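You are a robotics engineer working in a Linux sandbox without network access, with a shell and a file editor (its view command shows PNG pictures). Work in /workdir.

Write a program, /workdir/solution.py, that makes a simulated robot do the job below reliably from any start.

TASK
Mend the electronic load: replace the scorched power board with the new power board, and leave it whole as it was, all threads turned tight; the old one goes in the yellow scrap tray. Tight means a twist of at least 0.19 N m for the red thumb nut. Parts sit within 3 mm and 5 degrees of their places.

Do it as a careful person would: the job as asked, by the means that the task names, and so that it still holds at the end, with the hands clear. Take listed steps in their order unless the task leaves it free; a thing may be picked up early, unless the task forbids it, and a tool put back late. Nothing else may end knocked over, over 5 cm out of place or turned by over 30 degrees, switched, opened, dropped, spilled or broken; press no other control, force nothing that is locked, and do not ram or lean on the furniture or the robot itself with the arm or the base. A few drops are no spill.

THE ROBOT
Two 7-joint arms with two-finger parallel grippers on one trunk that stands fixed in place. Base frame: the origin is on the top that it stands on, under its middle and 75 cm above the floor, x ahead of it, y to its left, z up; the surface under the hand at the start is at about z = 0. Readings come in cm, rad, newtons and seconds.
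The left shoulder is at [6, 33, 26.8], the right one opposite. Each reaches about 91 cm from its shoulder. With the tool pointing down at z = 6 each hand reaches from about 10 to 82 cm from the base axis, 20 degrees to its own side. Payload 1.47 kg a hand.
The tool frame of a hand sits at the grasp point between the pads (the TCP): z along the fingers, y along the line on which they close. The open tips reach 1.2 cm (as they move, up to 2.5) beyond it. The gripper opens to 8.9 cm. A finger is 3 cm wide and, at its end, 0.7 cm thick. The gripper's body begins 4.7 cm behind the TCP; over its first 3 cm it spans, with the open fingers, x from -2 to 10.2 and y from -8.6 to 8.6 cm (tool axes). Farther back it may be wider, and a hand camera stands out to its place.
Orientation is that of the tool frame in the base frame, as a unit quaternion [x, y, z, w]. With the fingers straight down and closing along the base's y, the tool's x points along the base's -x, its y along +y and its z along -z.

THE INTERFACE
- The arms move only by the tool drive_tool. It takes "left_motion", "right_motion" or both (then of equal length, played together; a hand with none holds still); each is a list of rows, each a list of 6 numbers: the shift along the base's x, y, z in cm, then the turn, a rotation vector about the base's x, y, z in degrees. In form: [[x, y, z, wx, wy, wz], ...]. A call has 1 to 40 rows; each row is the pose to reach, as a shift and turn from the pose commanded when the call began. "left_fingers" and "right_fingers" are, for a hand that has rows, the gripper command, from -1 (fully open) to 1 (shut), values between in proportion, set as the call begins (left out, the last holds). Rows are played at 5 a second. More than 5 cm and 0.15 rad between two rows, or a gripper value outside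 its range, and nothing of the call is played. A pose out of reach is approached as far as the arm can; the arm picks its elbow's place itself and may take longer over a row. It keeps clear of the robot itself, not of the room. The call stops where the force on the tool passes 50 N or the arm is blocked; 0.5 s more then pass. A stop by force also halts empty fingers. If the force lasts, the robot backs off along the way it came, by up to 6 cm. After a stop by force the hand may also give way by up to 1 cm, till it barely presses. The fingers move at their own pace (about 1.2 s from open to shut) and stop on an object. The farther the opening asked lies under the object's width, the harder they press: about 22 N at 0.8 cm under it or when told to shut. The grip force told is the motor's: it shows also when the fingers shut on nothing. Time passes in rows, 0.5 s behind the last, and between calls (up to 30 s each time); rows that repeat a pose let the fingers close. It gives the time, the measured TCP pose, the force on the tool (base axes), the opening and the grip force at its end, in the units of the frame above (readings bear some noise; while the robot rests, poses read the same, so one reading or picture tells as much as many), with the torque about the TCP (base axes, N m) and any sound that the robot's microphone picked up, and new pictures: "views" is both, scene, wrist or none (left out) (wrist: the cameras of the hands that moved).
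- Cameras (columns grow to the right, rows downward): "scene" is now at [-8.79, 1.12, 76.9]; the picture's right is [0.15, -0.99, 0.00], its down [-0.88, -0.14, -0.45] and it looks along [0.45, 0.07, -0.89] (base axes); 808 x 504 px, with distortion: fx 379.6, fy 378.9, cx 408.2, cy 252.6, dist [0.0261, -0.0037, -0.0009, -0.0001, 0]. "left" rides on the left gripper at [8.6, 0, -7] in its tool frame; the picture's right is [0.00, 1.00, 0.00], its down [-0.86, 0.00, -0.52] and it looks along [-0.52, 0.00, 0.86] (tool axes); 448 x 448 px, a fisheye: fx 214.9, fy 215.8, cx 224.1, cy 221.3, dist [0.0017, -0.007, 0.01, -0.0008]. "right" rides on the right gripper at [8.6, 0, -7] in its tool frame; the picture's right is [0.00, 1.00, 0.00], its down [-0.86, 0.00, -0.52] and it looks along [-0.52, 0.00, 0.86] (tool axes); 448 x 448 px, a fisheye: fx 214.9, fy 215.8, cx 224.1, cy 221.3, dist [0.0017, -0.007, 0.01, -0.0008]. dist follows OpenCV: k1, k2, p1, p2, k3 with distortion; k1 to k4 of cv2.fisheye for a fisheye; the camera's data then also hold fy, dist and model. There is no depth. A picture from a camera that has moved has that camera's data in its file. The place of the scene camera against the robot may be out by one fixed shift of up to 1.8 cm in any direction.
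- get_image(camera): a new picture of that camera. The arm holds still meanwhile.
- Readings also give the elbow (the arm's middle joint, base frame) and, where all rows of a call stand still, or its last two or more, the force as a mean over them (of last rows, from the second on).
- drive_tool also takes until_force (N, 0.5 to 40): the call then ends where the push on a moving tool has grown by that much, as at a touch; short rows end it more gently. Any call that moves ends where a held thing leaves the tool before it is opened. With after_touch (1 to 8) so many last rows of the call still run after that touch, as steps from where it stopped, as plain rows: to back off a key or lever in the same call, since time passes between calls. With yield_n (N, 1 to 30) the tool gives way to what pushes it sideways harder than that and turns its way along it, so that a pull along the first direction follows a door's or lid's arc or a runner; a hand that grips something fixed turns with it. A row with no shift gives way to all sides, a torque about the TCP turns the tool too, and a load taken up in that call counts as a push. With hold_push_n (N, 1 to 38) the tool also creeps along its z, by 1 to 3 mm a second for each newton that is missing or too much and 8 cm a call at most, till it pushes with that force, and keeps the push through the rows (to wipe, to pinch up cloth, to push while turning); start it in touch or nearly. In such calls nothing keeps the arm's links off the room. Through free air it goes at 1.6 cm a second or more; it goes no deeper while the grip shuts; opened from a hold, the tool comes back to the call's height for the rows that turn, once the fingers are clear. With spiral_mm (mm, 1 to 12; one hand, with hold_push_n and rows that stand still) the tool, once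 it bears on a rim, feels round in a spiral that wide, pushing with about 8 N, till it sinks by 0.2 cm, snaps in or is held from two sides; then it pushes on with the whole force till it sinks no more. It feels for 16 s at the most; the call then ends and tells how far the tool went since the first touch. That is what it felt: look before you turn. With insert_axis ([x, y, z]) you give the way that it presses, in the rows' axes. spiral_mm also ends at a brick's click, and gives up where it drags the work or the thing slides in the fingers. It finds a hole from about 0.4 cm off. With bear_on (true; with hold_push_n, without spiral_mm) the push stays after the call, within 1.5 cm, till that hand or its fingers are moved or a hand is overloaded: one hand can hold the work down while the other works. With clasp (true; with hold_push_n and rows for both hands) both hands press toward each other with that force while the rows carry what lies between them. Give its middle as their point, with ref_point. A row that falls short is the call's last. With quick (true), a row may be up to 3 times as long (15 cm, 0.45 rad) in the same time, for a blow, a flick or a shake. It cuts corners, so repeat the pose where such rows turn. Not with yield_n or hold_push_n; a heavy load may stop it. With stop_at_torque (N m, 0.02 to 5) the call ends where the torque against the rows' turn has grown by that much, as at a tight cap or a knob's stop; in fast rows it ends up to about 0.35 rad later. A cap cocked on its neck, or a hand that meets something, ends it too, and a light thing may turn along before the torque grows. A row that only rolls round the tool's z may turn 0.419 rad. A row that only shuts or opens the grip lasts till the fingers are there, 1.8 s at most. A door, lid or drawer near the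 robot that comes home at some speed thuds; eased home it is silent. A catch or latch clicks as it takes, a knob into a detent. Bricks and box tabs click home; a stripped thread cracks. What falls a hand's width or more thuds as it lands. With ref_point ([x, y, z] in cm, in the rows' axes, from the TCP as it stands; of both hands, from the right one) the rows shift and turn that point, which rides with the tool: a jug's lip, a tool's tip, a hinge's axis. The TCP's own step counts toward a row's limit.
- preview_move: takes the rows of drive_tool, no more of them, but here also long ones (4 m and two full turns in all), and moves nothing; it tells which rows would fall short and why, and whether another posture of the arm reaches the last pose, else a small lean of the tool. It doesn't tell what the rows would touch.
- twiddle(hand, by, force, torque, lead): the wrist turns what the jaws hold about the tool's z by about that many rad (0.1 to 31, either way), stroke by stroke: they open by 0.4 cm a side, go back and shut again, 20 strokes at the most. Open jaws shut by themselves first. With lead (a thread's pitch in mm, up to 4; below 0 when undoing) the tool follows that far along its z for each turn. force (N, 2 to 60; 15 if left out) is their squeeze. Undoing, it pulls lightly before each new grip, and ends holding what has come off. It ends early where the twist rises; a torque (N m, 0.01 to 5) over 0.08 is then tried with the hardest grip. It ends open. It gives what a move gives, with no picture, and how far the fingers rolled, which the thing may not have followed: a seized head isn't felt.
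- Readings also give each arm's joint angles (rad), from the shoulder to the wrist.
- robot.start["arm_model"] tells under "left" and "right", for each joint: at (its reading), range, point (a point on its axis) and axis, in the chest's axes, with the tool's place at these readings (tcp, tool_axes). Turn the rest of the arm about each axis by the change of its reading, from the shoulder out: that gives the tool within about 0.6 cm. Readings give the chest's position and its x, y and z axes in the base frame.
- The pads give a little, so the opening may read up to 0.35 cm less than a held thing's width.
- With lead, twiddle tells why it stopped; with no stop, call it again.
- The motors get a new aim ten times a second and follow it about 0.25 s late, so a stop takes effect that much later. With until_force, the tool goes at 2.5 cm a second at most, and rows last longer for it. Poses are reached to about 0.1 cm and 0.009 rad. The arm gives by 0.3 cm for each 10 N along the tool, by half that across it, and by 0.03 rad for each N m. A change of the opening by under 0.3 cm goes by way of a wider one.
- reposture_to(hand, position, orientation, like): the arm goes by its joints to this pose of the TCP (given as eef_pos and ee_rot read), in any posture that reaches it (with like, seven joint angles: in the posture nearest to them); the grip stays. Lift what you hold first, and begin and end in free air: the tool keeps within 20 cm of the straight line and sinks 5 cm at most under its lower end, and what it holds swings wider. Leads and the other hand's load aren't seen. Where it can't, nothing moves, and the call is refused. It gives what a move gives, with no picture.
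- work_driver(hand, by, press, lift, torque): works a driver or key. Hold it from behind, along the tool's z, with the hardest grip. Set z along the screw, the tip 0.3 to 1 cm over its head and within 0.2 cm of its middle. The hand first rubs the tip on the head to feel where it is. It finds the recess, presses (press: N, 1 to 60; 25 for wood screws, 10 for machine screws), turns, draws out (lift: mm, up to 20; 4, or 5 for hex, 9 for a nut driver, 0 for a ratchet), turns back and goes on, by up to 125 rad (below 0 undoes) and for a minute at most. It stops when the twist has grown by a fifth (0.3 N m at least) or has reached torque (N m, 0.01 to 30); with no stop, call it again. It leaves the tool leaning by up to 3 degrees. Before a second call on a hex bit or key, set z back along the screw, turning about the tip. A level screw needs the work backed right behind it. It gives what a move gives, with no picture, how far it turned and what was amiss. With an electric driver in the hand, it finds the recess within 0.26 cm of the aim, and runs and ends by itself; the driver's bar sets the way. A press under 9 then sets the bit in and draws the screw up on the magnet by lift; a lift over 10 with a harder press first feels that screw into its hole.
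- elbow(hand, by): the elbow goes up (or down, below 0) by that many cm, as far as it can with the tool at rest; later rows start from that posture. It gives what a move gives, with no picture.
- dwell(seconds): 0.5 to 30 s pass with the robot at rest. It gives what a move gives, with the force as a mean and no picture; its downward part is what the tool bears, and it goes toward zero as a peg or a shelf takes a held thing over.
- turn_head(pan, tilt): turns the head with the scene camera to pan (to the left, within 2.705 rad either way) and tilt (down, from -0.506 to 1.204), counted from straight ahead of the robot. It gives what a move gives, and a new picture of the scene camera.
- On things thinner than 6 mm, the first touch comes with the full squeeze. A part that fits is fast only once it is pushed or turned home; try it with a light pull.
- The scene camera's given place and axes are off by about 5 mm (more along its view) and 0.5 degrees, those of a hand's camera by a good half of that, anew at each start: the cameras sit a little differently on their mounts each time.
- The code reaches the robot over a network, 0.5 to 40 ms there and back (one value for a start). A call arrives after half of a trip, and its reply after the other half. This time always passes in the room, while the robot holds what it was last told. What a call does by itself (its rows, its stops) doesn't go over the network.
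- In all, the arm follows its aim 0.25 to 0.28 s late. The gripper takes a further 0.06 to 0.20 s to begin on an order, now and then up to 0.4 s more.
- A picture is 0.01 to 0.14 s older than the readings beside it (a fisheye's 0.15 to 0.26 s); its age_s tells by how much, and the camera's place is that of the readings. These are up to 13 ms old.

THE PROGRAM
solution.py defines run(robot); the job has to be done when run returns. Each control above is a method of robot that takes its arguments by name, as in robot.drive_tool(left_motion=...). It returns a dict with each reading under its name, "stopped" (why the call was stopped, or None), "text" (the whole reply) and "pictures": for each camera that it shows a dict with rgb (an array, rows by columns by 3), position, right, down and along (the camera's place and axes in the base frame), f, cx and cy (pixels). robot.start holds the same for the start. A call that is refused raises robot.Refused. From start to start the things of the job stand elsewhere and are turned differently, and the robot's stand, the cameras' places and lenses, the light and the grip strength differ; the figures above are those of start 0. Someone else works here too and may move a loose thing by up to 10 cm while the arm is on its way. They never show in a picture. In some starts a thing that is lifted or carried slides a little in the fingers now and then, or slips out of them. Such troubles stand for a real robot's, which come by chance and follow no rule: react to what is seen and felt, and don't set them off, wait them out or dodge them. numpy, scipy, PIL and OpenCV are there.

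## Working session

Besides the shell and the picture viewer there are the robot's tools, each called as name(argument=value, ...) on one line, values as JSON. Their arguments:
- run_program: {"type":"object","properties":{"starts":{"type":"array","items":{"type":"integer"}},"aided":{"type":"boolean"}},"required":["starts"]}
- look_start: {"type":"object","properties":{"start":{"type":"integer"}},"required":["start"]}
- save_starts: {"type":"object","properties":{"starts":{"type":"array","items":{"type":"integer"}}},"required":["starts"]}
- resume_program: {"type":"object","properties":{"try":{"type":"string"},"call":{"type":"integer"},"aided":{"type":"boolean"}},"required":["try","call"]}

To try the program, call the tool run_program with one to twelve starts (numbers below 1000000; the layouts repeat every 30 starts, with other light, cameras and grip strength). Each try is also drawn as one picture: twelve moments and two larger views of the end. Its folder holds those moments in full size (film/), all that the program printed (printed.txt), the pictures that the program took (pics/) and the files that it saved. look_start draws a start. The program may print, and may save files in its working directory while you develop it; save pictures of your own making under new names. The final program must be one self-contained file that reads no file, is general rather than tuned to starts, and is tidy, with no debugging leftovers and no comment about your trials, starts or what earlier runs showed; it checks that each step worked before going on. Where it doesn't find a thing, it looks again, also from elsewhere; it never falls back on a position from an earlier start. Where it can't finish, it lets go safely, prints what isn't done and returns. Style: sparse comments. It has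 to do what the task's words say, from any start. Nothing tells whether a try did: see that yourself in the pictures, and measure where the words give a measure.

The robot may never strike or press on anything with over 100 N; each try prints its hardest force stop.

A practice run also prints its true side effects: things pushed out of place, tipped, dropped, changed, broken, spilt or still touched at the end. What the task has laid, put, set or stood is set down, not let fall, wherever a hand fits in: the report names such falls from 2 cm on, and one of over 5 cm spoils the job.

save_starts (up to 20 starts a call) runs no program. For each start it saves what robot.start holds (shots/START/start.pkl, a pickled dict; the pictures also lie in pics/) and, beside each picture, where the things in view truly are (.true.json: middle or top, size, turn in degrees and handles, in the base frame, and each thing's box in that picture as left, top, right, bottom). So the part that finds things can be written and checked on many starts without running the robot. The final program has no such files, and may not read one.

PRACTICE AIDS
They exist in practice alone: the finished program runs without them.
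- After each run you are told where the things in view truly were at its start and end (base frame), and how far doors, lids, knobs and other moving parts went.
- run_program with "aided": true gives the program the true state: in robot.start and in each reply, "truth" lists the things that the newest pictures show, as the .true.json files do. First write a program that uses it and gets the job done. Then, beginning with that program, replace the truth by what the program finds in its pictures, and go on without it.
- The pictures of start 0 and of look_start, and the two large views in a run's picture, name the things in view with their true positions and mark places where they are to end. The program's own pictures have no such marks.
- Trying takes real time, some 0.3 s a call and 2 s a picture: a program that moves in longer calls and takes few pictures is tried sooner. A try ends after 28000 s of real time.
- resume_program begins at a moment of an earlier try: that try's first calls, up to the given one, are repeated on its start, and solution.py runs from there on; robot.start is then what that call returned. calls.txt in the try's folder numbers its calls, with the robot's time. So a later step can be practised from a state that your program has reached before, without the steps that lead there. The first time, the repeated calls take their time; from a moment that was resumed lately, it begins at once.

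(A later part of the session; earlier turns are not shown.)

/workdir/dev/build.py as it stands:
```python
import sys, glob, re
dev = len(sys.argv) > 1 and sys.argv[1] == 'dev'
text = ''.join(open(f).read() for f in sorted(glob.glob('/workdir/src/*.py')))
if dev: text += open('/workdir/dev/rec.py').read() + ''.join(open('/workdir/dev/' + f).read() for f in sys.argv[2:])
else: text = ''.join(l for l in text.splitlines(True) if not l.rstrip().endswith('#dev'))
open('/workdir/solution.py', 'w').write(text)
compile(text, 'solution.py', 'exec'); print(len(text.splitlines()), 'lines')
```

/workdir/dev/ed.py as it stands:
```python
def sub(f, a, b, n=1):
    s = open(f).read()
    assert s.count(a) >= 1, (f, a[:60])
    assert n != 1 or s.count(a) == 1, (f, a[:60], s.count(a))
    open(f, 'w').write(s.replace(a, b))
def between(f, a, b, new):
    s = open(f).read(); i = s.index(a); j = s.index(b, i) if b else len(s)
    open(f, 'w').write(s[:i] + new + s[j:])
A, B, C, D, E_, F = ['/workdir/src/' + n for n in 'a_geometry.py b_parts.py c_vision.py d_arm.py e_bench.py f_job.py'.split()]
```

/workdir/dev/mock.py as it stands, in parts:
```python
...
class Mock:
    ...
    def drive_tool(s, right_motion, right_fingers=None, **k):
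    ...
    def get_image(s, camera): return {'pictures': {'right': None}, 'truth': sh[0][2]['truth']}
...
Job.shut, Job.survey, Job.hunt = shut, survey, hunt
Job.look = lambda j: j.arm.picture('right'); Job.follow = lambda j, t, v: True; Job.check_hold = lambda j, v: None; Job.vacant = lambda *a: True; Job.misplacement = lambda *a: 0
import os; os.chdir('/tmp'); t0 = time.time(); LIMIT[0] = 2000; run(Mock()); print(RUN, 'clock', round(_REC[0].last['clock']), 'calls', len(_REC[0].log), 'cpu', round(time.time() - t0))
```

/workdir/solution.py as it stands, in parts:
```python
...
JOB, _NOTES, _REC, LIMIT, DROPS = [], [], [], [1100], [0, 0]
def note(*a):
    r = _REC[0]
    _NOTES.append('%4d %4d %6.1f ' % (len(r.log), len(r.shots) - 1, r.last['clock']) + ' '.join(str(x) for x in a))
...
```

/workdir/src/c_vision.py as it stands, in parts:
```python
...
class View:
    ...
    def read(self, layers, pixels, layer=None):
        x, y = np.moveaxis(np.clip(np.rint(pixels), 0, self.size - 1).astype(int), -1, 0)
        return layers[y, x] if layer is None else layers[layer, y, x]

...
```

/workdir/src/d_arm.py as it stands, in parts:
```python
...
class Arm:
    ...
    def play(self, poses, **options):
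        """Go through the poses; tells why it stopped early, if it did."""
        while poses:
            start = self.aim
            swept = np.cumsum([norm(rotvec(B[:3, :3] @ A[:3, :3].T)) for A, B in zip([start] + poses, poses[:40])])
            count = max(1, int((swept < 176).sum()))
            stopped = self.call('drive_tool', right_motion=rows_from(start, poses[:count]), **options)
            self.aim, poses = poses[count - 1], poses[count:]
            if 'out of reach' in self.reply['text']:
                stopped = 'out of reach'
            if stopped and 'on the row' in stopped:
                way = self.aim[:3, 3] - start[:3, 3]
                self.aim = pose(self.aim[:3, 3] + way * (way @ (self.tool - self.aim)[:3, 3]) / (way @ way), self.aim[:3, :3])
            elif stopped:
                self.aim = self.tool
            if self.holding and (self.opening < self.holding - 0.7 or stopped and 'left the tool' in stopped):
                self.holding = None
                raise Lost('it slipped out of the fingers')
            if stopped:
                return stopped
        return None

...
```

```bash
cd /workdir; grep -h ODD runs/01[3456]*/notes.txt | cut -c18-110 | sort | uniq -c | sort -rn | head; python3 - <<'E'
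exec(open('dev/ed.py').read())
sub(D, "if 'out of reach' in self.reply['text']:", "if any('out of reach' in key for key in self.reply):")
sub('dev/mock.py', "Job.check_hold = lambda j, v: None", "Job.check_hold = lambda *a: None")
sub('dev/rec.py', "[1100]", "[1600]")
E
python3 dev/build.py dev; python3 dev/mock.py 015_start31; python3 dev/mock.py 016_start33 fall
```

```text
      1 ODD [('right hand out of reach, approached as far as the arm can', 'row 18 (row 18: the arm w
      1 ODD [('right hand out of reach, approached as far as the arm can', 'row 1 (row 1: the arm wou
      1 ODD [('fingers rolled', 3.002), ('strokes', 2)]
      1 ODD [('fingers rolled', 1.449), ('strokes', 3)]
      1 ODD [('fingers rolled', 1.1), ('strokes', 3)]
1675 lines
The load is mended.
015_start31 clock 741 calls 490 cpu 7
left nut: it slipped out of the fingers
right nut: it slipped out of the fingers
left spacer: it slipped out of the fingers
left spacer: the left spacer is out of reach
left spacer: the left spacer is out of reach
left spacer: the left spacer is out of reach
left spacer: the left spacer is out of reach
left spacer: the left spacer is out of reach
Stopped: gave up on the left spacer. Not done: take off the left spacer, take off the right spacer, take off the heat sink, put the scorched board in the tray, fit the new board, fit the heat sink, fit the right spacer, fit the left spacer, fit the fan, screw on the right nut, screw on the left nut.
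016_start33 clock 447 calls 299 cpu 8
```

```bash
cd /workdir; python3 dev/build.py; grep -c "note(\|JOB" solution.py; python3 -c "import ast;ast.parse(open('solution.py').read())"; python3 -m pyflakes solution.py 2>&1 | head
```

```text
1585 lines
0
python3.13: No module named pyflakes
```

run_program(starts=[63,68,61,87,74,76,77,82,80,69])

```text
start 63: the program ran to its end; ended at 796 s after 550 calls; force stops 0; side effects: none; picture: runs/017_start63/film.png
truly, at the start (base frame, cm): new power board middle [30.1, 0.7, 0.9], turned 139.0 degrees; heat sink middle [37.4, 19.0, 6.5], turned -90.0 degrees; cooling fan middle [37.4, 19.0, 9.0], turned -90.0 degrees; red thumb nut middle [37.4, 24.6, 9.4], turned -90.0 degrees; red thumb nut middle [37.4, 13.4, 9.4], turned -90.0 degrees; scorched power board middle [36.0, 19.0, 5.5], turned -90.0 degrees; scrap top [22.9, 16.3, 0.4], turned -169.0 degrees; electronic load middle [36.0, 19.0, 4.6], turned -90.0 degrees; electronic load leaflet middle [64.2, 17.6, 13.3], turned -81.0 degrees; orange cube relay middle [40.5, -8.9, 2.9], turned -90.0 degrees; blue cube relay middle [30.5, -8.9, 2.9], turned -90.0 degrees; red driver module middle [35.5, -8.9, 2.1], turned -90.0 degrees; yellow scrap tray middle [22.9, 16.3, 1.4], turned -169.0 degrees; round buzzer middle [45.5, -8.9, 1.9], turned -90.0 degrees; blue cube relay middle [25.5, -8.9, 2.9], turned -90.0 degrees; three-way terminal middle [40.5, -14.1, 2.1], turned -90.0 degrees
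truly, at the end (base frame, cm): new power board middle [36.0, 19.0, 5.5], turned -91.0 degrees; heat sink middle [37.3, 18.9, 6.5], turned -90.0 degrees; cooling fan middle [37.4, 19.0, 9.0], turned -91.0 degrees; white spacer middle [37.4, 13.4, 6.9], turned -51.0 degrees; red thumb nut middle [37.4, 24.5, 9.4], turned 110.0 degrees; red thumb nut middle [37.4, 13.3, 9.4], turned 152.0 degrees; scorched power board middle [23.3, 14.9, 1.3], turned -157.0 degrees; scrap top [22.9, 16.3, 0.4], turned -169.0 degrees; blue cube relay middle [30.5, -8.9, 2.9], turned -90.0 degrees; blue cube relay middle [25.5, -8.9, 2.9], turned -90.0 degrees; yellow flat fuse middle [30.5, -14.1, 2.1], turned -90.0 degrees; red driver module middle [35.5, -8.9, 2.1], turned -90.0 degrees; two-way terminal middle [25.5, -14.1, 2.1], turned -90.0 degrees; four-way terminal middle [35.5, -14.1, 2.1], turned -90.0 degrees; orange cube relay middle [40.5, -8.9, 2.9], turned -90.0 degrees; foam pad middle [35.5, -11.5, 0.8], turned -90.0 degrees
The load is mended.

start 68: the program ran to its end; ended at 823 s after 599 calls; force stops 0; side effects: none; picture: runs/017_start68/film.png
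truly, at the start (base frame, cm): new power board middle [22.1, 29.4, 0.9], turned -75.0 degrees; heat sink middle [37.4, 19.0, 6.5], turned -90.0 degrees; cooling fan middle [37.4, 19.0, 9.0], turned -90.0 degrees; white spacer middle [37.4, 13.4, 6.9], turned -90.0 degrees; red thumb nut middle [37.4, 24.6, 9.4], turned -90.0 degrees; red thumb nut middle [37.4, 13.4, 9.4], turned -90.0 degrees; scorched power board middle [36.0, 19.0, 5.5], turned -90.0 degrees; scrap top [38.2, 1.5, 0.4], turned 176.0 degrees; orange cube relay middle [40.5, -8.9, 2.9], turned -90.0 degrees; round buzzer middle [45.5, -8.9, 1.9], turned -90.0 degrees; yellow scrap tray middle [38.2, 1.5, 1.4], turned 176.0 degrees; red driver module middle [35.5, -8.9, 2.1], turned -90.0 degrees; purple driver module middle [45.5, -14.1, 2.1], turned -90.0 degrees; three-way terminal middle [40.5, -14.1, 2.1], turned -90.0 degrees; electronic load leaflet middle [62.6, 18.8, 13.3], turned -91.0 degrees; blue cube relay middle [30.5, -8.9, 2.9], turned -90.0 degrees
truly, at the end (base frame, cm): new power board middle [36.0, 19.0, 5.5], turned -90.0 degrees; heat sink middle [37.3, 19.1, 6.5], turned -90.0 degrees; cooling fan middle [37.5, 19.1, 9.0], turned -90.0 degrees; white spacer middle [37.4, 13.5, 6.9], turned -69.0 degrees; red thumb nut middle [37.4, 24.6, 9.4], turned 152.0 degrees; red thumb nut middle [37.4, 13.4, 9.4], turned 153.0 degrees; scorched power board middle [38.4, 2.3, 1.3], turned -16.0 degrees; scrap top [38.2, 1.5, 0.4], turned 176.0 degrees; blue cube relay middle [30.5, -8.9, 2.9], turned -90.0 degrees; blue cube relay middle [25.5, -8.9, 2.9], turned -90.0 degrees; yellow flat fuse middle [30.5, -14.1, 2.1], turned -90.0 degrees; red driver module middle [35.5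, -8.9, 2.1], turned -90.0 degrees; two-way terminal middle [25.5, -14.1, 2.1], turned -90.0 degrees; four-way terminal middle [35.5, -14.1, 2.1], turned -90.0 degrees; orange cube relay middle [40.5, -8.9, 2.9], turned -90.0 degrees; foam pad middle [35.5, -11.5, 0.8], turned -90.0 degrees
The load is mended.

start 61: the program ran to its end; ended at 827 s after 566 calls; force stops 0; side effects: none; picture: runs/017_start61/film.png
truly, at the start (base frame, cm): new power board middle [20.8, 24.5, 0.9], turned 56.0 degrees; heat sink middle [37.4, 19.0, 6.5], turned -90.0 degrees; cooling fan middle [37.4, 19.0, 9.0], turned -90.0 degrees; white spacer middle [37.4, 13.4, 6.9], turned -90.0 degrees; red thumb nut middle [37.4, 24.6, 9.4], turned -90.0 degrees; red thumb nut middle [37.4, 13.4, 9.4], turned -90.0 degrees; scorched power board middle [36.0, 19.0, 5.5], turned -90.0 degrees; scrap top [43.0, 4.0, 0.4], turned -90.0 degrees; orange cube relay middle [40.5, -8.9, 2.9], turned -90.0 degrees; round buzzer middle [45.5, -8.9, 1.9], turned -90.0 degrees; purple driver module middle [45.5, -14.1, 2.1], turned -90.0 degrees; yellow scrap tray middle [43.0, 4.0, 1.4], turned -90.0 degrees; red driver module middle [35.5, -8.9, 2.1], turned -90.0 degrees; three-way terminal middle [40.5, -14.1, 2.1], turned -90.0 degrees; blue cube relay middle [30.5, -8.9, 2.9], turned -90.0 degrees; four-way terminal middle [35.5, -14.1, 2.1], turned -90.0 degrees
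truly, at the end (base frame, cm): new power board middle [36.1, 18.9, 5.5], turned -90.0 degrees; heat sink middle [37.5, 18.9, 6.5], turned -90.0 degrees; cooling fan middle [37.5, 18.9, 9.0], turned -91.0 degrees; white spacer middle [37.5, 13.4, 6.9], turned -71.0 degrees; red thumb nut middle [37.4, 24.6, 9.4], turned 174.0 degrees; red thumb nut middle [37.4, 13.4, 9.4], turned 167.0 degrees; scorched power board middle [44.2, 4.0, 1.3], turned -90.0 degrees; scrap top [43.0, 4.0, 0.4], turned -90.0 degrees; blue cube relay middle [30.5, -8.9, 2.9], turned -90.0 degrees; blue cube relay middle [25.5, -8.9, 2.9], turned -90.0 degrees; yellow flat fuse middle [30.5, -14.1, 2.1], turned -90.0 degrees; red driver module middle [35.5, -8.9, 2.1], turned -90.0 degrees; two-way terminal middle [25.5, -14.1, 2.1], turned -90.0 degrees; four-way terminal middle [35.5, -14.1, 2.1], turned -90.0 degrees; orange cube relay middle [40.5, -8.9, 2.9], turned -90.0 degrees; foam pad middle [35.5, -11.5, 0.8], turned -90.0 degrees
heat sink: it slipped out of the fingers
The load is mended.

start 87: the program ran to its end; ended at 873 s after 598 calls; force stops 0; side effects: none; picture: runs/017_start87/film.png
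truly, at the start (base frame, cm): new power board middle [33.8, 1.6, 0.9], turned -94.0 degrees; heat sink middle [37.4, 19.0, 6.5], turned -90.0 degrees; cooling fan middle [37.4, 19.0, 9.0], turned -90.0 degrees; white spacer middle [37.4, 13.4, 6.9], turned -90.0 degrees; red thumb nut middle [37.4, 24.6, 9.4], turned -90.0 degrees; red thumb nut middle [37.4, 13.4, 9.4], turned -90.0 degrees; scorched power board middle [36.0, 19.0, 5.5], turned -90.0 degrees; scrap top [22.0, 13.8, 0.4], turned 164.0 degrees; orange cube relay middle [40.5, -8.9, 2.9], turned -90.0 degrees; round buzzer middle [45.5, -8.9, 1.9], turned -90.0 degrees; purple driver module middle [45.5, -14.1, 2.1], turned -90.0 degrees; red driver module middle [35.5, -8.9, 2.1], turned -90.0 degrees; three-way terminal middle [40.5, -14.1, 2.1], turned -90.0 degrees; electronic load leaflet middle [53.5, 19.1, 13.3], turned -90.0 degrees; blue cube relay middle [30.5, -8.9, 2.9], turned -90.0 degrees; four-way terminal middle [35.5, -14.1, 2.1], turned -90.0 degrees
truly, at the end (base frame, cm): new power board middle [36.0, 18.9, 5.5], turned -90.0 degrees; heat sink middle [37.4, 18.9, 6.5], turned -90.0 degrees; cooling fan middle [37.4, 18.9, 9.0], turned -90.0 degrees; white spacer middle [37.4, 13.4, 6.9], turned -69.0 degrees; red thumb nut middle [37.3, 24.6, 9.4], turned -1.0 degrees; red thumb nut middle [37.4, 13.4, 9.4], turned 32.0 degrees; scorched power board middle [21.8, 12.5, 1.3], turned 176.0 degrees; scrap top [22.0, 13.8, 0.4], turned 164.0 degrees; blue cube relay middle [30.5, -8.9, 2.9], turned -90.0 degrees; blue cube relay middle [25.5, -8.9, 2.9], turned -90.0 degrees; yellow flat fuse middle [30.5, -14.1, 2.1], turned -90.0 degrees; red driver module middle [35.5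, -8.9, 2.1], turned -90.0 degrees; two-way terminal middle [25.5, -14.1, 2.1], turned -90.0 degrees; four-way terminal middle [35.5, -14.1, 2.1], turned -90.0 degrees; orange cube relay middle [40.5, -8.9, 2.9], turned -90.0 degrees; foam pad middle [35.5, -11.5, 0.8], turned -90.0 degrees
The load is mended.

start 74: the program ran to its end; ended at 792 s after 561 calls; force stops 0; side effects: none; picture: runs/017_start74/film.png
truly, at the start (base frame, cm): new power board middle [33.9, 3.8, 0.9], turned -106.0 degrees; heat sink middle [37.4, 19.0, 6.5], turned -90.0 degrees; cooling fan middle [37.4, 19.0, 9.0], turned -90.0 degrees; white spacer middle [37.4, 13.4, 6.9], turned -90.0 degrees; red thumb nut middle [37.4, 24.6, 9.4], turned -90.0 degrees; red thumb nut middle [37.4, 13.4, 9.4], turned -90.0 degrees; scorched power board middle [36.0, 19.0, 5.5], turned -90.0 degrees; scrap top [21.9, 14.3, 0.4], turned 89.0 degrees; orange cube relay middle [40.5, -8.9, 2.9], turned -90.0 degrees; round buzzer middle [45.5, -8.9, 1.9], turned -90.0 degrees; purple driver module middle [45.5, -14.1, 2.1], turned -90.0 degrees; red driver module middle [35.5, -8.9, 2.1], turned -90.0 degrees; three-way terminal middle [40.5, -14.1, 2.1], turned -90.0 degrees; blue cube relay middle [30.5, -8.9, 2.9], turned -90.0 degrees; four-way terminal middle [35.5, -14.1, 2.1], turned -90.0 degrees; electronic load middle [36.0, 19.0, 4.6], turned -90.0 degrees
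truly, at the end (base frame, cm): new power board middle [36.0, 19.0, 5.5], turned -90.0 degrees; heat sink middle [37.3, 19.0, 6.5], turned -90.0 degrees; cooling fan middle [37.4, 18.9, 9.0], turned -91.0 degrees; white spacer middle [37.3, 13.4, 6.9], turned -51.0 degrees; red thumb nut middle [37.4, 24.6, 9.4], turned 113.0 degrees; red thumb nut middle [37.3, 13.4, 9.4], turned -127.0 degrees; scorched power board middle [22.7, 14.2, 1.3], turned -92.0 degrees; scrap top [21.9, 14.3, 0.4], turned 89.0 degrees; blue cube relay middle [30.5, -8.9, 2.9], turned -90.0 degrees; blue cube relay middle [25.5, -8.9, 2.9], turned -90.0 degrees; yellow flat fuse middle [30.5, -14.1, 2.1], turned -90.0 degrees; red driver module middle [35.5, -8.9, 2.1], turned -90.0 degrees; two-way terminal middle [25.5, -14.1, 2.1], turned -90.0 degrees; four-way terminal middle [35.5, -14.1, 2.1], turned -90.0 degrees; orange cube relay middle [40.5, -8.9, 2.9], turned -90.0 degrees; foam pad middle [35.5, -11.5, 0.8], turned -90.0 degrees
heat sink: something is in the way of the heat sink
The load is mended.

start 76: the program ran to its end; ended at 486 s after 375 calls; force stops 0; side effects: none; picture: runs/017_start76/film.png
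truly, at the start (base frame, cm): new power board middle [22.4, 12.9, 0.9], turned 106.0 degrees; heat sink middle [37.4, 24.0, 6.5], turned -90.0 degrees; cooling fan middle [37.4, 24.0, 9.0], turned -90.0 degrees; red thumb nut middle [37.4, 29.6, 9.4], turned -90.0 degrees; red thumb nut middle [37.4, 18.4, 9.4], turned -90.0 degrees; scorched power board middle [36.0, 24.0, 5.5], turned -90.0 degrees; scrap top [37.1, 5.8, 0.4], turned 100.0 degrees; orange cube relay middle [40.5, -3.9, 2.9], turned -90.0 degrees; yellow scrap tray middle [37.1, 5.8, 1.4], turned 100.0 degrees; red driver module middle [35.5, -3.9, 2.1], turned -90.0 degrees; blue cube relay middle [30.5, -3.9, 2.9], turned -90.0 degrees; round buzzer middle [45.5, -3.9, 1.9], turned -90.0 degrees; electronic load middle [36.0, 24.0, 4.6], turned -90.0 degrees; blue cube relay middle [25.5, -3.9, 2.9], turned -90.0 degrees; three-way terminal middle [40.5, -9.1, 2.1], turned -90.0 degrees; four-way terminal middle [35.5, -9.1, 2.1], turned -90.0 degrees
truly, at the end (base frame, cm): new power board middle [36.0, 24.0, 5.5], turned -90.0 degrees; heat sink middle [26.6, 31.6, 1.3], turned -90.0 degrees; cooling fan middle [12.0, 11.0, 0.9], turned -90.0 degrees; white spacer middle [20.0, 0.1, 1.2], turned 0.0 degrees; white spacer middle [15.9, -0.9, 1.2], turned 0.0 degrees; red thumb nut middle [26.1, 5.9, 1.0], turned 23.0 degrees; red thumb nut middle [21.0, 5.0, 1.0], turned 30.0 degrees; scorched power board middle [37.8, 5.8, 1.3], turned -92.0 degrees; scrap top [37.1, 5.8, 0.4], turned 100.0 degrees; blue cube relay middle [30.5, -3.9, 2.9], turned -90.0 degrees; yellow flat fuse middle [30.5, -9.1, 2.1], turned -90.0 degrees; blue cube relay middle [25.5, -3.9, 2.9], turned -90.0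 degrees; two-way terminal middle [25.5, -9.1, 2.1], turned -90.0 degrees; four-way terminal middle [35.5, -9.1, 2.1], turned -90.0 degrees; red driver module middle [35.5, -3.9, 2.1], turned -90.0 degrees; foam pad middle [35.5, -6.5, 0.8], turned -90.0 degrees
heat sink: the heat sink is out of reach
heat sink: the heat sink is out of reach
heat sink: the heat sink is out of reach
heat sink: the heat sink is out of reach
heat sink: the heat sink is out of reach
heat sink: the heat sink is out of reach
Stopped: gave up on the heat sink. Not done: fit the heat sink, fit the right spacer, fit the left spacer, fit the fan, screw on the right nut, screw on the left nut.

start 77: the program ran to its end; ended at 1633 s after 934 calls; force stops 0; side effects: none; picture: runs/017_start77/film.png
truly, at the start (base frame, cm): new power board middle [3.3, 17.0, 0.9], turned -131.0 degrees; heat sink middle [27.4, 19.0, 6.5], turned -90.0 degrees; cooling fan middle [27.4, 19.0, 9.0], turned -90.0 degrees; white spacer middle [27.4, 24.6, 6.9], turned -90.0 degrees; red thumb nut middle [27.4, 24.6, 9.4], turned -90.0 degrees; red thumb nut middle [27.4, 13.4, 9.4], turned -90.0 degrees; scorched power board middle [26.0, 19.0, 5.5], turned -90.0 degrees; scrap top [33.0, 4.0, 0.4], turned -90.0 degrees; electronic load leaflet middle [57.8, 16.2, 13.3], turned -91.0 degrees; yellow scrap tray middle [33.0, 4.0, 1.4], turned -90.0 degrees; orange cube relay middle [30.5, -8.9, 2.9], turned -90.0 degrees; round buzzer middle [35.5, -8.9, 1.9], turned -90.0 degrees; electronic load middle [26.0, 19.0, 4.6], turned -90.0 degrees; red driver module middle [25.5, -8.9, 2.1], turned -90.0 degrees; purple driver module middle [35.5, -14.1, 2.1], turned -90.0 degrees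; three-way terminal middle [30.5, -14.1, 2.1], turned -90.0 degrees
truly, at the end (base frame, cm): new power board middle [25.9, 18.9, 5.5], turned -91.0 degrees; heat sink middle [15.0, 12.8, 1.3], turned -90.0 degrees; cooling fan middle [8.1, -12.0, 0.9], turned -90.0 degrees; white spacer middle [9.1, 11.0, 1.2], turned 2.0 degrees; white spacer middle [22.0, -2.0, 1.2], turned -90.0 degrees; red thumb nut middle [22.0, 6.0, 1.0], turned 44.0 degrees; red thumb nut middle [18.9, 2.0, 1.0], turned 24.0 degrees; scorched power board middle [34.1, 4.1, 1.3], turned -90.0 degrees; scrap top [33.0, 4.0, 0.4], turned -90.0 degrees; orange cube relay middle [30.5, -8.9, 2.9], turned -90.0 degrees; red driver module middle [25.5, -8.9, 2.1], turned -90.0 degrees; round buzzer middle [35.5, -8.9, 1.9], turned -90.0 degrees; three-way terminal middle [30.5, -14.1, 2.1], turned -90.0 degrees; blue cube relay middle [20.5, -8.9, 2.9], turned -90.0 degrees; four-way terminal middle [25.5, -14.1, 2.1], turned -90.0 degrees; purple driver module middle [35.5, -14.1, 2.1], turned -90.0 degrees
heat sink: the heat sink does not go onto its place
heat sink: the heat sink does not go onto its place
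heat sink: the heat sink does not go onto its place
heat sink: the heat sink does not go onto its place
heat sink: the heat sink does not go onto its place
heat sink: the hand did not get where it was sent
Stopped: gave up on the heat sink. Not done: fit the heat sink, fit the right spacer, fit the left spacer, fit the fan, screw on the right nut, screw on the left nut.

start 82: the program ran to its end; ended at 786 s after 548 calls; force stops 0; side effects: none; picture: runs/017_start82/film.png
truly, at the start (base frame, cm): new power board middle [18.0, 9.2, 0.9], turned -14.0 degrees; heat sink middle [32.4, 19.0, 6.5], turned -90.0 degrees; cooling fan middle [32.4, 19.0, 9.0], turned -90.0 degrees; white spacer middle [32.4, 13.4, 6.9], turned -90.0 degrees; red thumb nut middle [32.4, 24.6, 9.4], turned -90.0 degrees; red thumb nut middle [32.4, 13.4, 9.4], turned -90.0 degrees; scorched power board middle [31.0, 19.0, 5.5], turned -90.0 degrees; scrap top [38.0, 4.0, 0.4], turned -90.0 degrees; electronic load leaflet middle [60.7, 17.9, 13.3], turned -92.0 degrees; round buzzer middle [40.5, -8.9, 1.9], turned -90.0 degrees; orange cube relay middle [35.5, -8.9, 2.9], turned -90.0 degrees; yellow scrap tray middle [38.0, 4.0, 1.4], turned -90.0 degrees; purple driver module middle [40.5, -14.1, 2.1], turned -90.0 degrees; three-way terminal middle [35.5, -14.1, 2.1], turned -90.0 degrees; red driver module middle [30.5, -8.9, 2.1], turned -90.0 degrees; four-way terminal middle [30.5, -14.1, 2.1], turned -90.0 degrees
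truly, at the end (base frame, cm): new power board middle [31.0, 19.0, 5.5], turned -90.0 degrees; heat sink middle [32.5, 19.0, 6.5], turned -90.0 degrees; cooling fan middle [32.4, 19.0, 9.0], turned -90.0 degrees; white spacer middle [32.4, 13.4, 6.9], turned 90.0 degrees; red thumb nut middle [32.4, 24.6, 9.4], turned 174.0 degrees; red thumb nut middle [32.4, 13.4, 9.4], turned 157.0 degrees; scorched power board middle [39.0, 3.8, 1.3], turned -90.0 degrees; scrap top [38.0, 4.0, 0.4], turned -90.0 degrees; blue cube relay middle [25.5, -8.9, 2.9], turned -90.0 degrees; orange cube relay middle [35.5, -8.9, 2.9], turned -90.0 degrees; red driver module middle [30.5, -8.9, 2.1], turned -90.0 degrees; four-way terminal middle [30.5, -14.1, 2.1], turned -90.0 degrees; yellow flat fuse middle [25.5, -14.1, 2.1], turned -90.0 degrees; blue cube relay middle [20.5, -8.9, 2.9], turned -90.0 degrees; foam pad middle [30.5, -11.5, 0.8], turned -90.0 degrees; three-way terminal middle [35.5, -14.1, 2.1], turned -90.0 degrees
The load is mended.

start 80: the program ran to its end; ended at 1090 s after 694 calls; force stops 0; side effects: none; picture: runs/017_start80/film.png
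truly, at the start (base frame, cm): new power board middle [17.3, 9.2, 0.9], turned -81.0 degrees; heat sink middle [32.4, 24.0, 6.5], turned -90.0 degrees; cooling fan middle [32.4, 24.0, 9.0], turned -90.0 degrees; red thumb nut middle [32.4, 29.6, 9.4], turned -90.0 degrees; red thumb nut middle [32.4, 18.4, 9.4], turned -90.0 degrees; scorched power board middle [31.0, 24.0, 5.5], turned -90.0 degrees; scrap top [38.0, 9.0, 0.4], turned -90.0 degrees; orange cube relay middle [35.5, -3.9, 2.9], turned -90.0 degrees; yellow scrap tray middle [38.0, 9.0, 1.4], turned -90.0 degrees; round buzzer middle [40.5, -3.9, 1.9], turned -90.0 degrees; red driver module middle [30.5, -3.9, 2.1], turned -90.0 degrees; blue cube relay middle [25.5, -3.9, 2.9], turned -90.0 degrees; purple driver module middle [40.5, -9.1, 2.1], turned -90.0 degrees; three-way terminal middle [35.5, -9.1, 2.1], turned -90.0 degrees; four-way terminal middle [30.5, -9.1, 2.1], turned -90.0 degrees; foam pad middle [30.5, -6.5, 0.8], turned -90.0 degrees
truly, at the end (base frame, cm): new power board middle [31.0, 24.0, 5.5], turned -91.0 degrees; heat sink middle [32.4, 23.9, 6.5], turned -91.0 degrees; cooling fan middle [32.4, 23.9, 9.0], turned -91.0 degrees; white spacer middle [32.3, 18.3, 6.9], turned -24.0 degrees; red thumb nut middle [32.5, 29.5, 9.4], turned -165.0 degrees; red thumb nut middle [32.3, 18.3, 9.4], turned 151.0 degrees; scorched power board middle [39.1, 9.2, 1.3], turned -90.0 degrees; scrap top [38.0, 9.0, 0.4], turned -90.0 degrees; blue cube relay middle [25.5, -3.9, 2.9], turned -90.0 degrees; four-way terminal middle [30.5, -9.1, 2.1], turned -90.0 degrees; yellow flat fuse middle [25.5, -9.1, 2.1], turned -90.0 degrees; orange cube relay middle [35.5, -3.9, 2.9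], turned -90.0 degrees; red driver module middle [30.5, -3.9, 2.1], turned -90.0 degrees; three-way terminal middle [35.5, -9.1, 2.1], turned -90.0 degrees; foam pad middle [30.5, -6.5, 0.8], turned -90.0 degrees; blue cube relay middle [20.5, -3.9, 2.9], turned -90.0 degrees
heat sink: something is in the way of the heat sink
heat sink: the heat sink does not go onto its place
fan: it slipped out of the fingers
The load is mended.

start 69: the program ran to its end; ended at 792 s after 550 calls; force stops 0; side effects: none; picture: runs/017_start69/film.png
truly, at the start (base frame, cm): new power board middle [25.1, 5.0, 0.9], turned 69.0 degrees; heat sink middle [37.4, 19.0, 6.5], turned -90.0 degrees; cooling fan middle [37.4, 19.0, 9.0], turned -90.0 degrees; white spacer middle [37.4, 13.4, 6.9], turned -90.0 degrees; red thumb nut middle [37.4, 24.6, 9.4], turned -90.0 degrees; red thumb nut middle [37.4, 13.4, 9.4], turned -90.0 degrees; scorched power board middle [36.0, 19.0, 5.5], turned -90.0 degrees; scrap top [43.0, 4.0, 0.4], turned -90.0 degrees; orange cube relay middle [40.5, -8.9, 2.9], turned -90.0 degrees; round buzzer middle [45.5, -8.9, 1.9], turned -90.0 degrees; yellow scrap tray middle [43.0, 4.0, 1.4], turned -90.0 degrees; red driver module middle [35.5, -8.9, 2.1], turned -90.0 degrees; purple driver module middle [45.5, -14.1, 2.1], turned -90.0 degrees; three-way terminal middle [40.5, -14.1, 2.1], turned -90.0 degrees; blue cube relay middle [30.5, -8.9, 2.9], turned -90.0 degrees; four-way terminal middle [35.5, -14.1, 2.1], turned -90.0 degrees
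truly, at the end (base frame, cm): new power board middle [36.0, 18.9, 5.5], turned -91.0 degrees; heat sink middle [37.5, 18.9, 6.5], turned -91.0 degrees; cooling fan middle [37.5, 18.8, 9.0], turned -91.0 degrees; white spacer middle [37.4, 13.3, 6.9], turned -51.0 degrees; red thumb nut middle [37.5, 24.5, 9.4], turned -130.0 degrees; red thumb nut middle [37.4, 13.3, 9.4], turned 133.0 degrees; scorched power board middle [44.1, 4.0, 1.3], turned -90.0 degrees; scrap top [43.0, 4.0, 0.4], turned -90.0 degrees; blue cube relay middle [30.5, -8.9, 2.9], turned -90.0 degrees; blue cube relay middle [25.5, -8.9, 2.9], turned -90.0 degrees; yellow flat fuse middle [30.5, -14.1, 2.1], turned -90.0 degrees; red driver module middle [35.5, -8.9, 2.1], turned -90.0 degrees; two-way terminal middle [25.5, -14.1, 2.1], turned -90.0 degrees; four-way terminal middle [35.5, -14.1, 2.1], turned -90.0 degrees; orange cube relay middle [40.5, -8.9, 2.9], turned -90.0 degrees; foam pad middle [35.5, -11.5, 0.8], turned -90.0 degrees
The load is mended.
```

```bash
cd /workdir; cp solution.py dev/baseline_017.py; ls runs/017_start77 ; sed -n '1,3p;395,450p' runs/017_start77/calls.txt | cut -c1-250
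```

```text
calls.txt
film
film.png
pics
printed.txt
solution.py
1 3.2 s drive_tool
2 6.0 s drive_tool
3 13.1 s drive_tool
395 594.7 s drive_tool
396 596.0 s drive_tool
397 597.2 s drive_tool
398 598.3 s drive_tool
399 598.3 s get_image
400 599.5 s drive_tool
401 601.9 s drive_tool
402 602.9 s dwell
403 608.2 s drive_tool
404 610.9 s drive_tool
405 611.9 s dwell
406 617.2 s drive_tool
407 618.0 s drive_tool
408 619.0 s dwell
409 624.4 s drive_tool
410 625.3 s drive_tool
411 626.3 s dwell
412 631.9 s drive_tool
413 634.4 s drive_tool
414 635.5 s drive_tool
415 637.2 s drive_tool
416 638.1 s drive_tool
417 639.3 s drive_tool
418 641.6 s drive_tool
419 642.6 s dwell
420 648.0 s drive_tool
421 650.6 s drive_tool
422 651.6 s dwell
423 657.0 s drive_tool
424 657.6 s drive_tool
425 658.6 s dwell
426 663.9 s drive_tool
427 664.5 s drive_tool
428 665.5 s dwell
429 671.0 s drive_tool
430 673.5 s drive_tool
431 674.6 s drive_tool
432 676.3 s drive_tool
433 677.4 s drive_tool
434 678.5 s drive_tool
435 678.5 s get_image
436 679.8 s drive_tool
437 681.3 s drive_tool
438 682.0 s drive_tool
439 683.1 s drive_tool
440 685.2 s drive_tool
441 686.1 s drive_tool
442 687.2 s drive_tool
443 689.6 s drive_tool
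444 690.6 s dwell
445 696.1 s drive_tool
446 697.0 s drive_tool
447 698.0 s dwell
448 703.3 s drive_tool
449 705.9 s drive_tool
450 706.9 s dwell
```

```bash
cd /workdir; ls runs/017_start77/pics | grep png | tail -32 | tr '\n' ' '; ls runs/017_start77/film; ls runs/017_start76/pics | grep png | tail -8| tr '\n' ' '; python3 - <<'E'
import cv2, numpy as np, glob
a=sorted(glob.glob('runs/017_start77/pics/*right.png'))
b=[f for f in a if 390<=int(f.split('/')[-1][:3])<=520][:2]
c=sorted(glob.glob('runs/017_start76/pics/*right.png'))
print(b, c[-8:])
cv2.imwrite('v/a.png', np.hstack([cv2.resize(cv2.imread(f),None,fx=1.5,fy=1.5) for f in b]))
E
```

```text
356_right.png 371_right.png 377_right.png 382_right.png 391_right.png 408_right.png 447_right.png 485_right.png 511_right.png 530_right.png 547_right.png 561_right.png 587_right.png 613_right.png 632_right.png 637_right.png 675_right.png 701_right.png 726_right.png 745_right.png 762_right.png 787_right.png 825_right.png 850_right.png 857_right.png 874_right.png 911_right.png 925_right.png 951_right.png 958_right.png 963_right.png 988_right.png 00_0s.png
01_43s.png
02_90s.png
03_159s.png
04_249s.png
05_384s.png
06_559s.png
07_696s.png
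08_861s.png
09_1120s.png
10_1381s.png
11_1633s.png
358_right.png 364_right.png 370_right.png 378_right.png 383_right.png 396_right.png 401_right.png 411_right.png ['runs/017_start77/pics/391_right.png', 'runs/017_start77/pics/408_right.png'] ['runs/017_start76/pics/358_right.png', 'runs/017_start76/pics/364_right.png', 'runs/017_start76/pics/370_right.png', 'runs/017_start76/pics/378_right.png', 'runs/017_start76/pics/383_right.png', 'runs/017_start76/pics/396_right.png', 'runs/017_start76/pics/401_right.png', 'runs/017_start76/pics/411_right.png']
```

View /workdir/v/a.png

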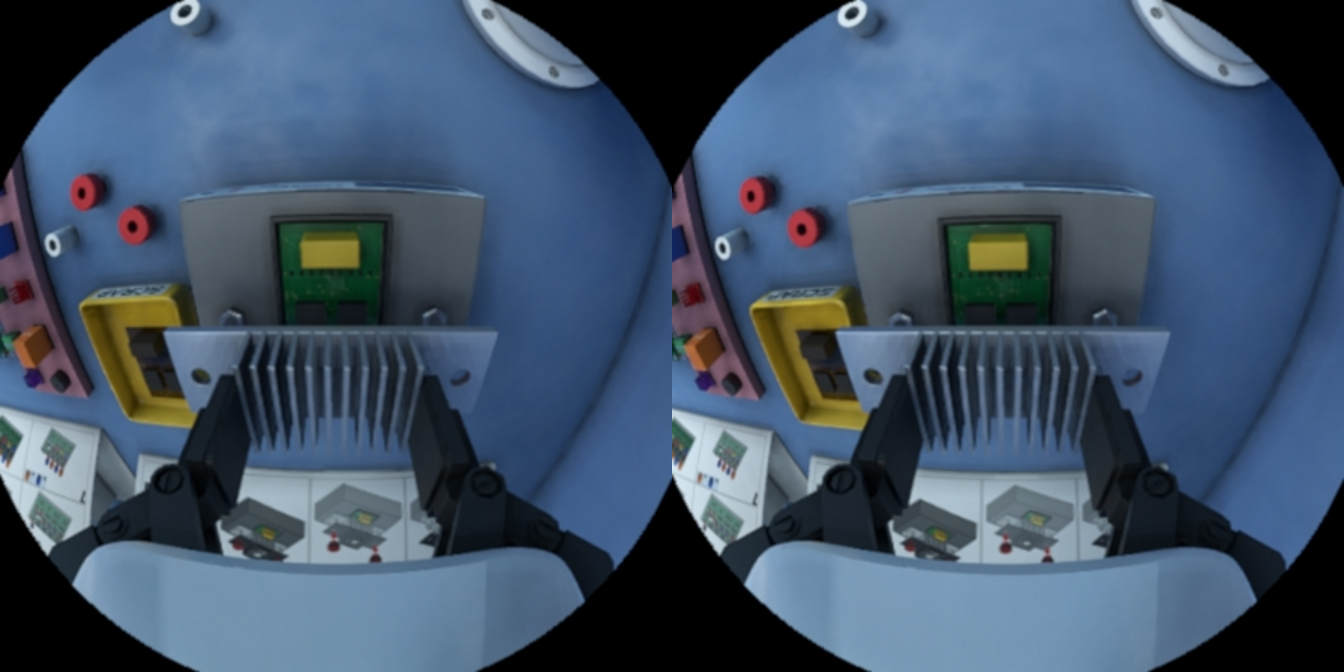

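```bash
cd /workdir; cat > solution.py <<'E'
import numpy as np, pickle
np.set_printoptions(precision=2, suppress=True, linewidth=200)
def run(robot):
    def show(tag, r):
        print(tag, r['right_eef_pos'], r.get('right_mean force', r['right_wrist_force']), r['right_ft_torque'], (r['stopped'] or '')[:22])
    def truth():
        r = robot.get_image(camera='right')
        print([(t['name'][:9], t['centre'], t['yaw'], t.get('tilt')) for t in r['truth'] if t['name'] in ('heat sink', 'electronic load') and 'centre' in t])
    show('start', robot.start); truth()
    for i in range(10):
        r = robot.drive_tool(right_motion=[[0, 0, -0.05, 0, 0, 0]] * 4)
        show(i, r)
        if r['right_wrist_force'][2] > 13: break
    truth()
    for i in range(3):
        r = robot.drive_tool(right_motion=[[0, 0, -0.1 * k, 0, 0, 0] for k in range(1, 20)], until_force=4)
        show(i, r)
    truth()
E
```

```text
(no output)
```

resume_program(try="017_start77", call=401, aided=true)

```text
start 77: the program ran to its end; ended at 623 s after 16 calls; force stops 0; side effects: ld sink is still touched; picture: runs/018_start77/film.png
truly, at the start (base frame, cm): new power board middle [3.3, 17.0, 0.9], turned -131.0 degrees; heat sink middle [27.4, 19.0, 6.5], turned -90.0 degrees; cooling fan middle [27.4, 19.0, 9.0], turned -90.0 degrees; white spacer middle [27.4, 24.6, 6.9], turned -90.0 degrees; red thumb nut middle [27.4, 24.6, 9.4], turned -90.0 degrees; red thumb nut middle [27.4, 13.4, 9.4], turned -90.0 degrees; scorched power board middle [26.0, 19.0, 5.5], turned -90.0 degrees; scrap top [33.0, 4.0, 0.4], turned -90.0 degrees; electronic load leaflet middle [57.8, 16.2, 13.3], turned -91.0 degrees; yellow scrap tray middle [33.0, 4.0, 1.4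], turned -90.0 degrees; orange cube relay middle [30.5, -8.9, 2.9], turned -90.0 degrees; round buzzer middle [35.5, -8.9, 1.9], turned -90.0 degrees; electronic load middle [26.0, 19.0, 4.6], turned -90.0 degrees; red driver module middle [25.5, -8.9, 2.1], turned -90.0 degrees; purple driver module middle [35.5, -14.1, 2.1], turned -90.0 degrees; three-way terminal middle [30.5, -14.1, 2.1], turned -90.0 degrees
truly, at the end (base frame, cm): new power board middle [26.0, 19.0, 5.5], turned -90.0 degrees; heat sink middle [27.4, 19.0, 6.8], turned -90.0 degrees; cooling fan middle [8.1, -12.0, 0.9], turned -90.0 degrees; white spacer middle [9.1, 11.0, 1.2], turned 2.0 degrees; white spacer middle [22.0, -2.0, 1.2], turned -90.0 degrees; red thumb nut middle [22.0, 6.0, 1.0], turned 44.0 degrees; red thumb nut middle [18.9, 2.0, 1.0], turned 24.0 degrees; scorched power board middle [34.1, 4.1, 1.3], turned -90.0 degrees; scrap top [33.0, 4.0, 0.4], turned -90.0 degrees; electronic load middle [26.0, 19.0, 4.6], turned -90.0 degrees; yellow scrap tray middle [33.0, 4.0, 1.4], turned -90.0 degrees; orange cube relay middle [30.5, -8.9, 2.9], turned -90.0 degrees; red driver module middle [25.5, -8.9, 2.1], turned -90.0 degrees; blue cube relay middle [20.5, -8.9, 2.9], turned -90.0 degrees; electronic load leaflet middle [57.8, 16.2, 13.3], turned -91.0 degrees; round buzzer middle [35.5, -8.9, 1.9], turned -90.0 degrees
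start [27.28, 18.98, 12.2] [0.4, 0.0, 0.4] [-0.08, -0.04, 0.02] stopped in row 9 (righ
[('heat sink', [27.3, 19.0, 9.5], -90.0, 1), ('electroni', [26.0, 19.0, 4.6], -90.0, 0)]
0 [27.28, 18.98, 12.2] [0.48, -0.3, 0.18] [-0.11, 0.02, 0.03] 
1 [27.28, 18.99, 12.19] [0.03, -0.07, 2.02] [-0.15, -0.06, 0.01] 
2 [27.28, 18.98, 12.19] [0.12, 0.7, 2.77] [-0.19, -0.01, 0.0] 
3 [27.28, 18.98, 12.19] [-0.03, 0.69, 2.85] [-0.17, 0.0, 0.0] 
4 [27.28, 18.99, 12.17] [0.06, 0.13, 4.31] [-0.28, -0.04, 0.0] 
5 [27.28, 18.99, 12.17] [-0.15, 0.35, 4.31] [-0.33, -0.04, -0.02] 
6 [27.28, 18.99, 12.17] [-0.3, 0.14, 4.38] [-0.37, -0.05, 0.0] 
7 [27.28, 19.0, 12.15] [0.14, -0.32, 5.71] [-0.44, 0.01, 0.02] 
8 [27.28, 19.01, 12.16] [-0.08, -0.2, 6.21] [-0.4, -0.06, -0.04] 
9 [27.28, 19.01, 12.13] [-0.25, -1.2, 7.91] [-0.55, -0.05, -0.03] 
[('heat sink', [27.3, 19.0, 9.4], -90.0, 1), ('electroni', [26.0, 19.0, 4.6], -90.0, 0)]
0 [27.28, 19.03, 11.34] [0.4, 2.6, -1.9] [0.01, -0.03, -0.04] stopped in row 8 (righ
1 [27.28, 19.04, 9.46] [0.4, 1.9, -0.6] [0.14, -0.01, -0.01] 
2 [27.29, 19.03, 9.4] [0.3, 0.6, -0.1] [0.15, 0.01, -0.03] stopped in row 3 (righ
[('heat sink', [27.4, 19.0, 6.8], -90.0, 2), ('electroni', [26.0, 19.0, 4.6], -90.0, 0)]
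```

```bash
cd /workdir; cat > solution.py <<'E'
import numpy as np, pickle
np.set_printoptions(precision=2, suppress=True, linewidth=200)
def run(robot):
    def show(tag, r):
        print(tag, r['clock'], r['right_eef_pos'], r.get('right_mean force', r['right_wrist_force']), r['right_ft_torque'], (r['stopped'] or '')[:22])
    def truth():
        r = robot.get_image(camera='right')
        print([(t['name'][:9], t['centre'], t['yaw'], t.get('tilt')) for t in r['truth'] if t['name'] in ('heat sink', 'electronic load') and 'centre' in t])
    show('start', robot.start)
    robot.drive_tool(right_motion=[[0, 0, 0.4, 0, 0, 0]] * 2)
    # walls of the hole round the threads
    for axis in (0, 1):
        for sign in (1, -1):
            v = np.zeros(6); v[axis] = sign
            for k in range(5):
                r = robot.drive_tool(right_motion=[(v * 0.05).tolist()] * 3)
                show((axis, sign, k), r)
                if abs(r['right_mean force'][axis]) > 1.5: break
            robot.drive_tool(right_motion=[(-v * 0.05 * (k + 1)).tolist()] * 3)
    truth()
    r = robot.drive_tool(right_motion=[[0, 0, -0.1 * k, 0, 0, 0] for k in range(1, 10)], until_force=3); show('down', r)
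    r = robot.drive_tool(right_motion=[[0] * 6] * 3, hold_push_n=4, spiral_mm=2); show('spiral', r); print(r['text'][:300], [(k, v) for k, v in r.items() if k not in robot.start and k != 'truth'])
    truth()
E
```

```text
(no output)
```

resume_program(try="017_start77", call=401, aided=true)

```text
start 77: the program ran to its end; ended at 631 s after 23 calls; force stops 0; side effects: ld sink is still touched; picture: runs/019_start77/film.png
truly, at the start (base frame, cm): new power board middle [3.3, 17.0, 0.9], turned -131.0 degrees; heat sink middle [27.4, 19.0, 6.5], turned -90.0 degrees; cooling fan middle [27.4, 19.0, 9.0], turned -90.0 degrees; white spacer middle [27.4, 24.6, 6.9], turned -90.0 degrees; red thumb nut middle [27.4, 24.6, 9.4], turned -90.0 degrees; red thumb nut middle [27.4, 13.4, 9.4], turned -90.0 degrees; scorched power board middle [26.0, 19.0, 5.5], turned -90.0 degrees; scrap top [33.0, 4.0, 0.4], turned -90.0 degrees; electronic load leaflet middle [57.8, 16.2, 13.3], turned -91.0 degrees; yellow scrap tray middle [33.0, 4.0, 1.4], turned -90.0 degrees; orange cube relay middle [30.5, -8.9, 2.9], turned -90.0 degrees; round buzzer middle [35.5, -8.9, 1.9], turned -90.0 degrees; electronic load middle [26.0, 19.0, 4.6], turned -90.0 degrees; red driver module middle [25.5, -8.9, 2.1], turned -90.0 degrees; purple driver module middle [35.5, -14.1, 2.1], turned -90.0 degrees; three-way terminal middle [30.5, -14.1, 2.1], turned -90.0 degrees
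truly, at the end (base frame, cm): new power board middle [26.0, 19.0, 5.5], turned -90.0 degrees; heat sink middle [27.4, 19.1, 6.5], turned -90.0 degrees; cooling fan middle [8.1, -12.0, 0.9], turned -90.0 degrees; white spacer middle [9.1, 11.0, 1.2], turned 2.0 degrees; white spacer middle [22.0, -2.0, 1.2], turned -90.0 degrees; red thumb nut middle [22.0, 6.0, 1.0], turned 44.0 degrees; red thumb nut middle [18.9, 2.0, 1.0], turned 24.0 degrees; scorched power board middle [34.1, 4.1, 1.3], turned -90.0 degrees; scrap top [33.0, 4.0, 0.4], turned -90.0 degrees; electronic load middle [26.0, 19.0, 4.6], turned -90.0 degrees; yellow scrap tray middle [33.0, 4.0, 1.4], turned -90.0 degrees; orange cube relay middle [30.5, -8.9, 2.9], turned -90.0 degrees; red driver module middle [25.5, -8.9, 2.1], turned -90.0 degrees; blue cube relay middle [20.5, -8.9, 2.9], turned -90.0 degrees; electronic load leaflet middle [57.8, 16.2, 13.3], turned -91.0 degrees; round buzzer middle [35.5, -8.9, 1.9], turned -90.0 degrees
start 601.9 [27.28, 18.98, 12.2] [0.4, 0.0, 0.4] [-0.08, -0.04, 0.02] stopped in row 9 (righ
(0, 1, 0) 603.9 [27.27, 18.94, 12.56] [0.38, -0.15, -1.35] [0.01, 0.02, 0.03] 
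(0, 1, 1) 605.0 [27.38, 18.99, 12.59] [0.12, -0.02, -1.45] [0.0, 0.03, -0.02] 
(0, 1, 2) 606.1 [27.39, 18.99, 12.6] [-0.01, -0.05, -1.41] [-0.02, 0.0, 0.04] 
(0, 1, 3) 607.2 [27.38, 18.99, 12.6] [0.01, -0.18, -1.09] [-0.02, 0.02, 0.01] 
(0, 1, 4) 608.3 [27.43, 18.94, 12.65] [-1.29, 0.18, -1.71] [-0.02, 0.08, 0.01] 
(0, -1, 0) 610.6 [27.26, 18.92, 12.61] [1.31, 0.37, -1.0] [0.02, -0.09, 0.04] 
(0, -1, 1) 611.7 [27.25, 18.92, 12.61] [2.69, 0.24, -1.5] [-0.02, -0.08, 0.04] 
(1, 1, 0) 613.9 [27.27, 18.99, 12.53] [2.05, -0.2, -1.11] [-0.05, -0.1, 0.01] 
(1, 1, 1) 615.0 [27.28, 19.06, 12.6] [1.92, -0.51, -1.56] [-0.04, -0.08, 0.05] 
(1, 1, 2) 616.1 [27.28, 19.06, 12.6] [1.8, -0.37, -1.7] [-0.07, -0.07, 0.07] 
(1, 1, 3) 617.3 [27.28, 19.08, 12.57] [1.44, -2.73, -0.25] [-0.09, -0.03, 0.04] 
(1, -1, 0) 619.5 [27.31, 18.98, 12.62] [0.44, 0.09, -0.91] [-0.01, 0.05, 0.01] 
(1, -1, 1) 620.6 [27.28, 18.89, 12.6] [0.9, 1.4, -1.52] [0.09, -0.02, 0.03] 
(1, -1, 2) 621.7 [27.28, 18.89, 12.6] [0.97, 2.0, -0.89] [0.0, -0.06, 0.04] 
[('heat sink', [27.3, 18.9, 9.8], -90.0, 1), ('electroni', [26.0, 19.0, 4.6], -90.0, 0)]
down 624.8 [27.27, 18.96, 12.22] [0.8, 0.2, -2.1] [-0.01, -0.02, -0.03] stopped in row 7 (righ
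spiral 631.3 [27.27, 19.07, 9.3] [0.27, -0.23, 0.39] [-0.09, -0.01, -0.02] stopped in row 3 (righ
clock: 631.3
left_eef_pos: [39.59, 23.05, 65.9]
left_ee_rot: [0.318, 0.938, 0.054, 0.129]
left_wrist_force: [0.6, -0.8, 0.3]
left_mean force: [0.09, -0.03, 0.01]
left_ft_torque: [0.03, -0.01, -0.02]
left_opening: 8.87
left_grip_force: 0.1
left_joint angles: [-1.613, -0.129, 1.679, 0.632, 0.108, 2.21 [('left_mean force', [0.09, -0.03, 0.01]), ('right_mean force', [0.27, -0.23, 0.39]), ('the right tool went since the first touch', [-0.01, 0.05, -2.92]), ('stopped in row 3 (right hand)', 'it sank and bears again, or is held from two sides; the commanded pose is now the measured one')]
[('heat sink', [27.4, 19.1, 6.5], -90.0, 0), ('electroni', [26.0, 19.0, 4.6], -90.0, 0)]
```

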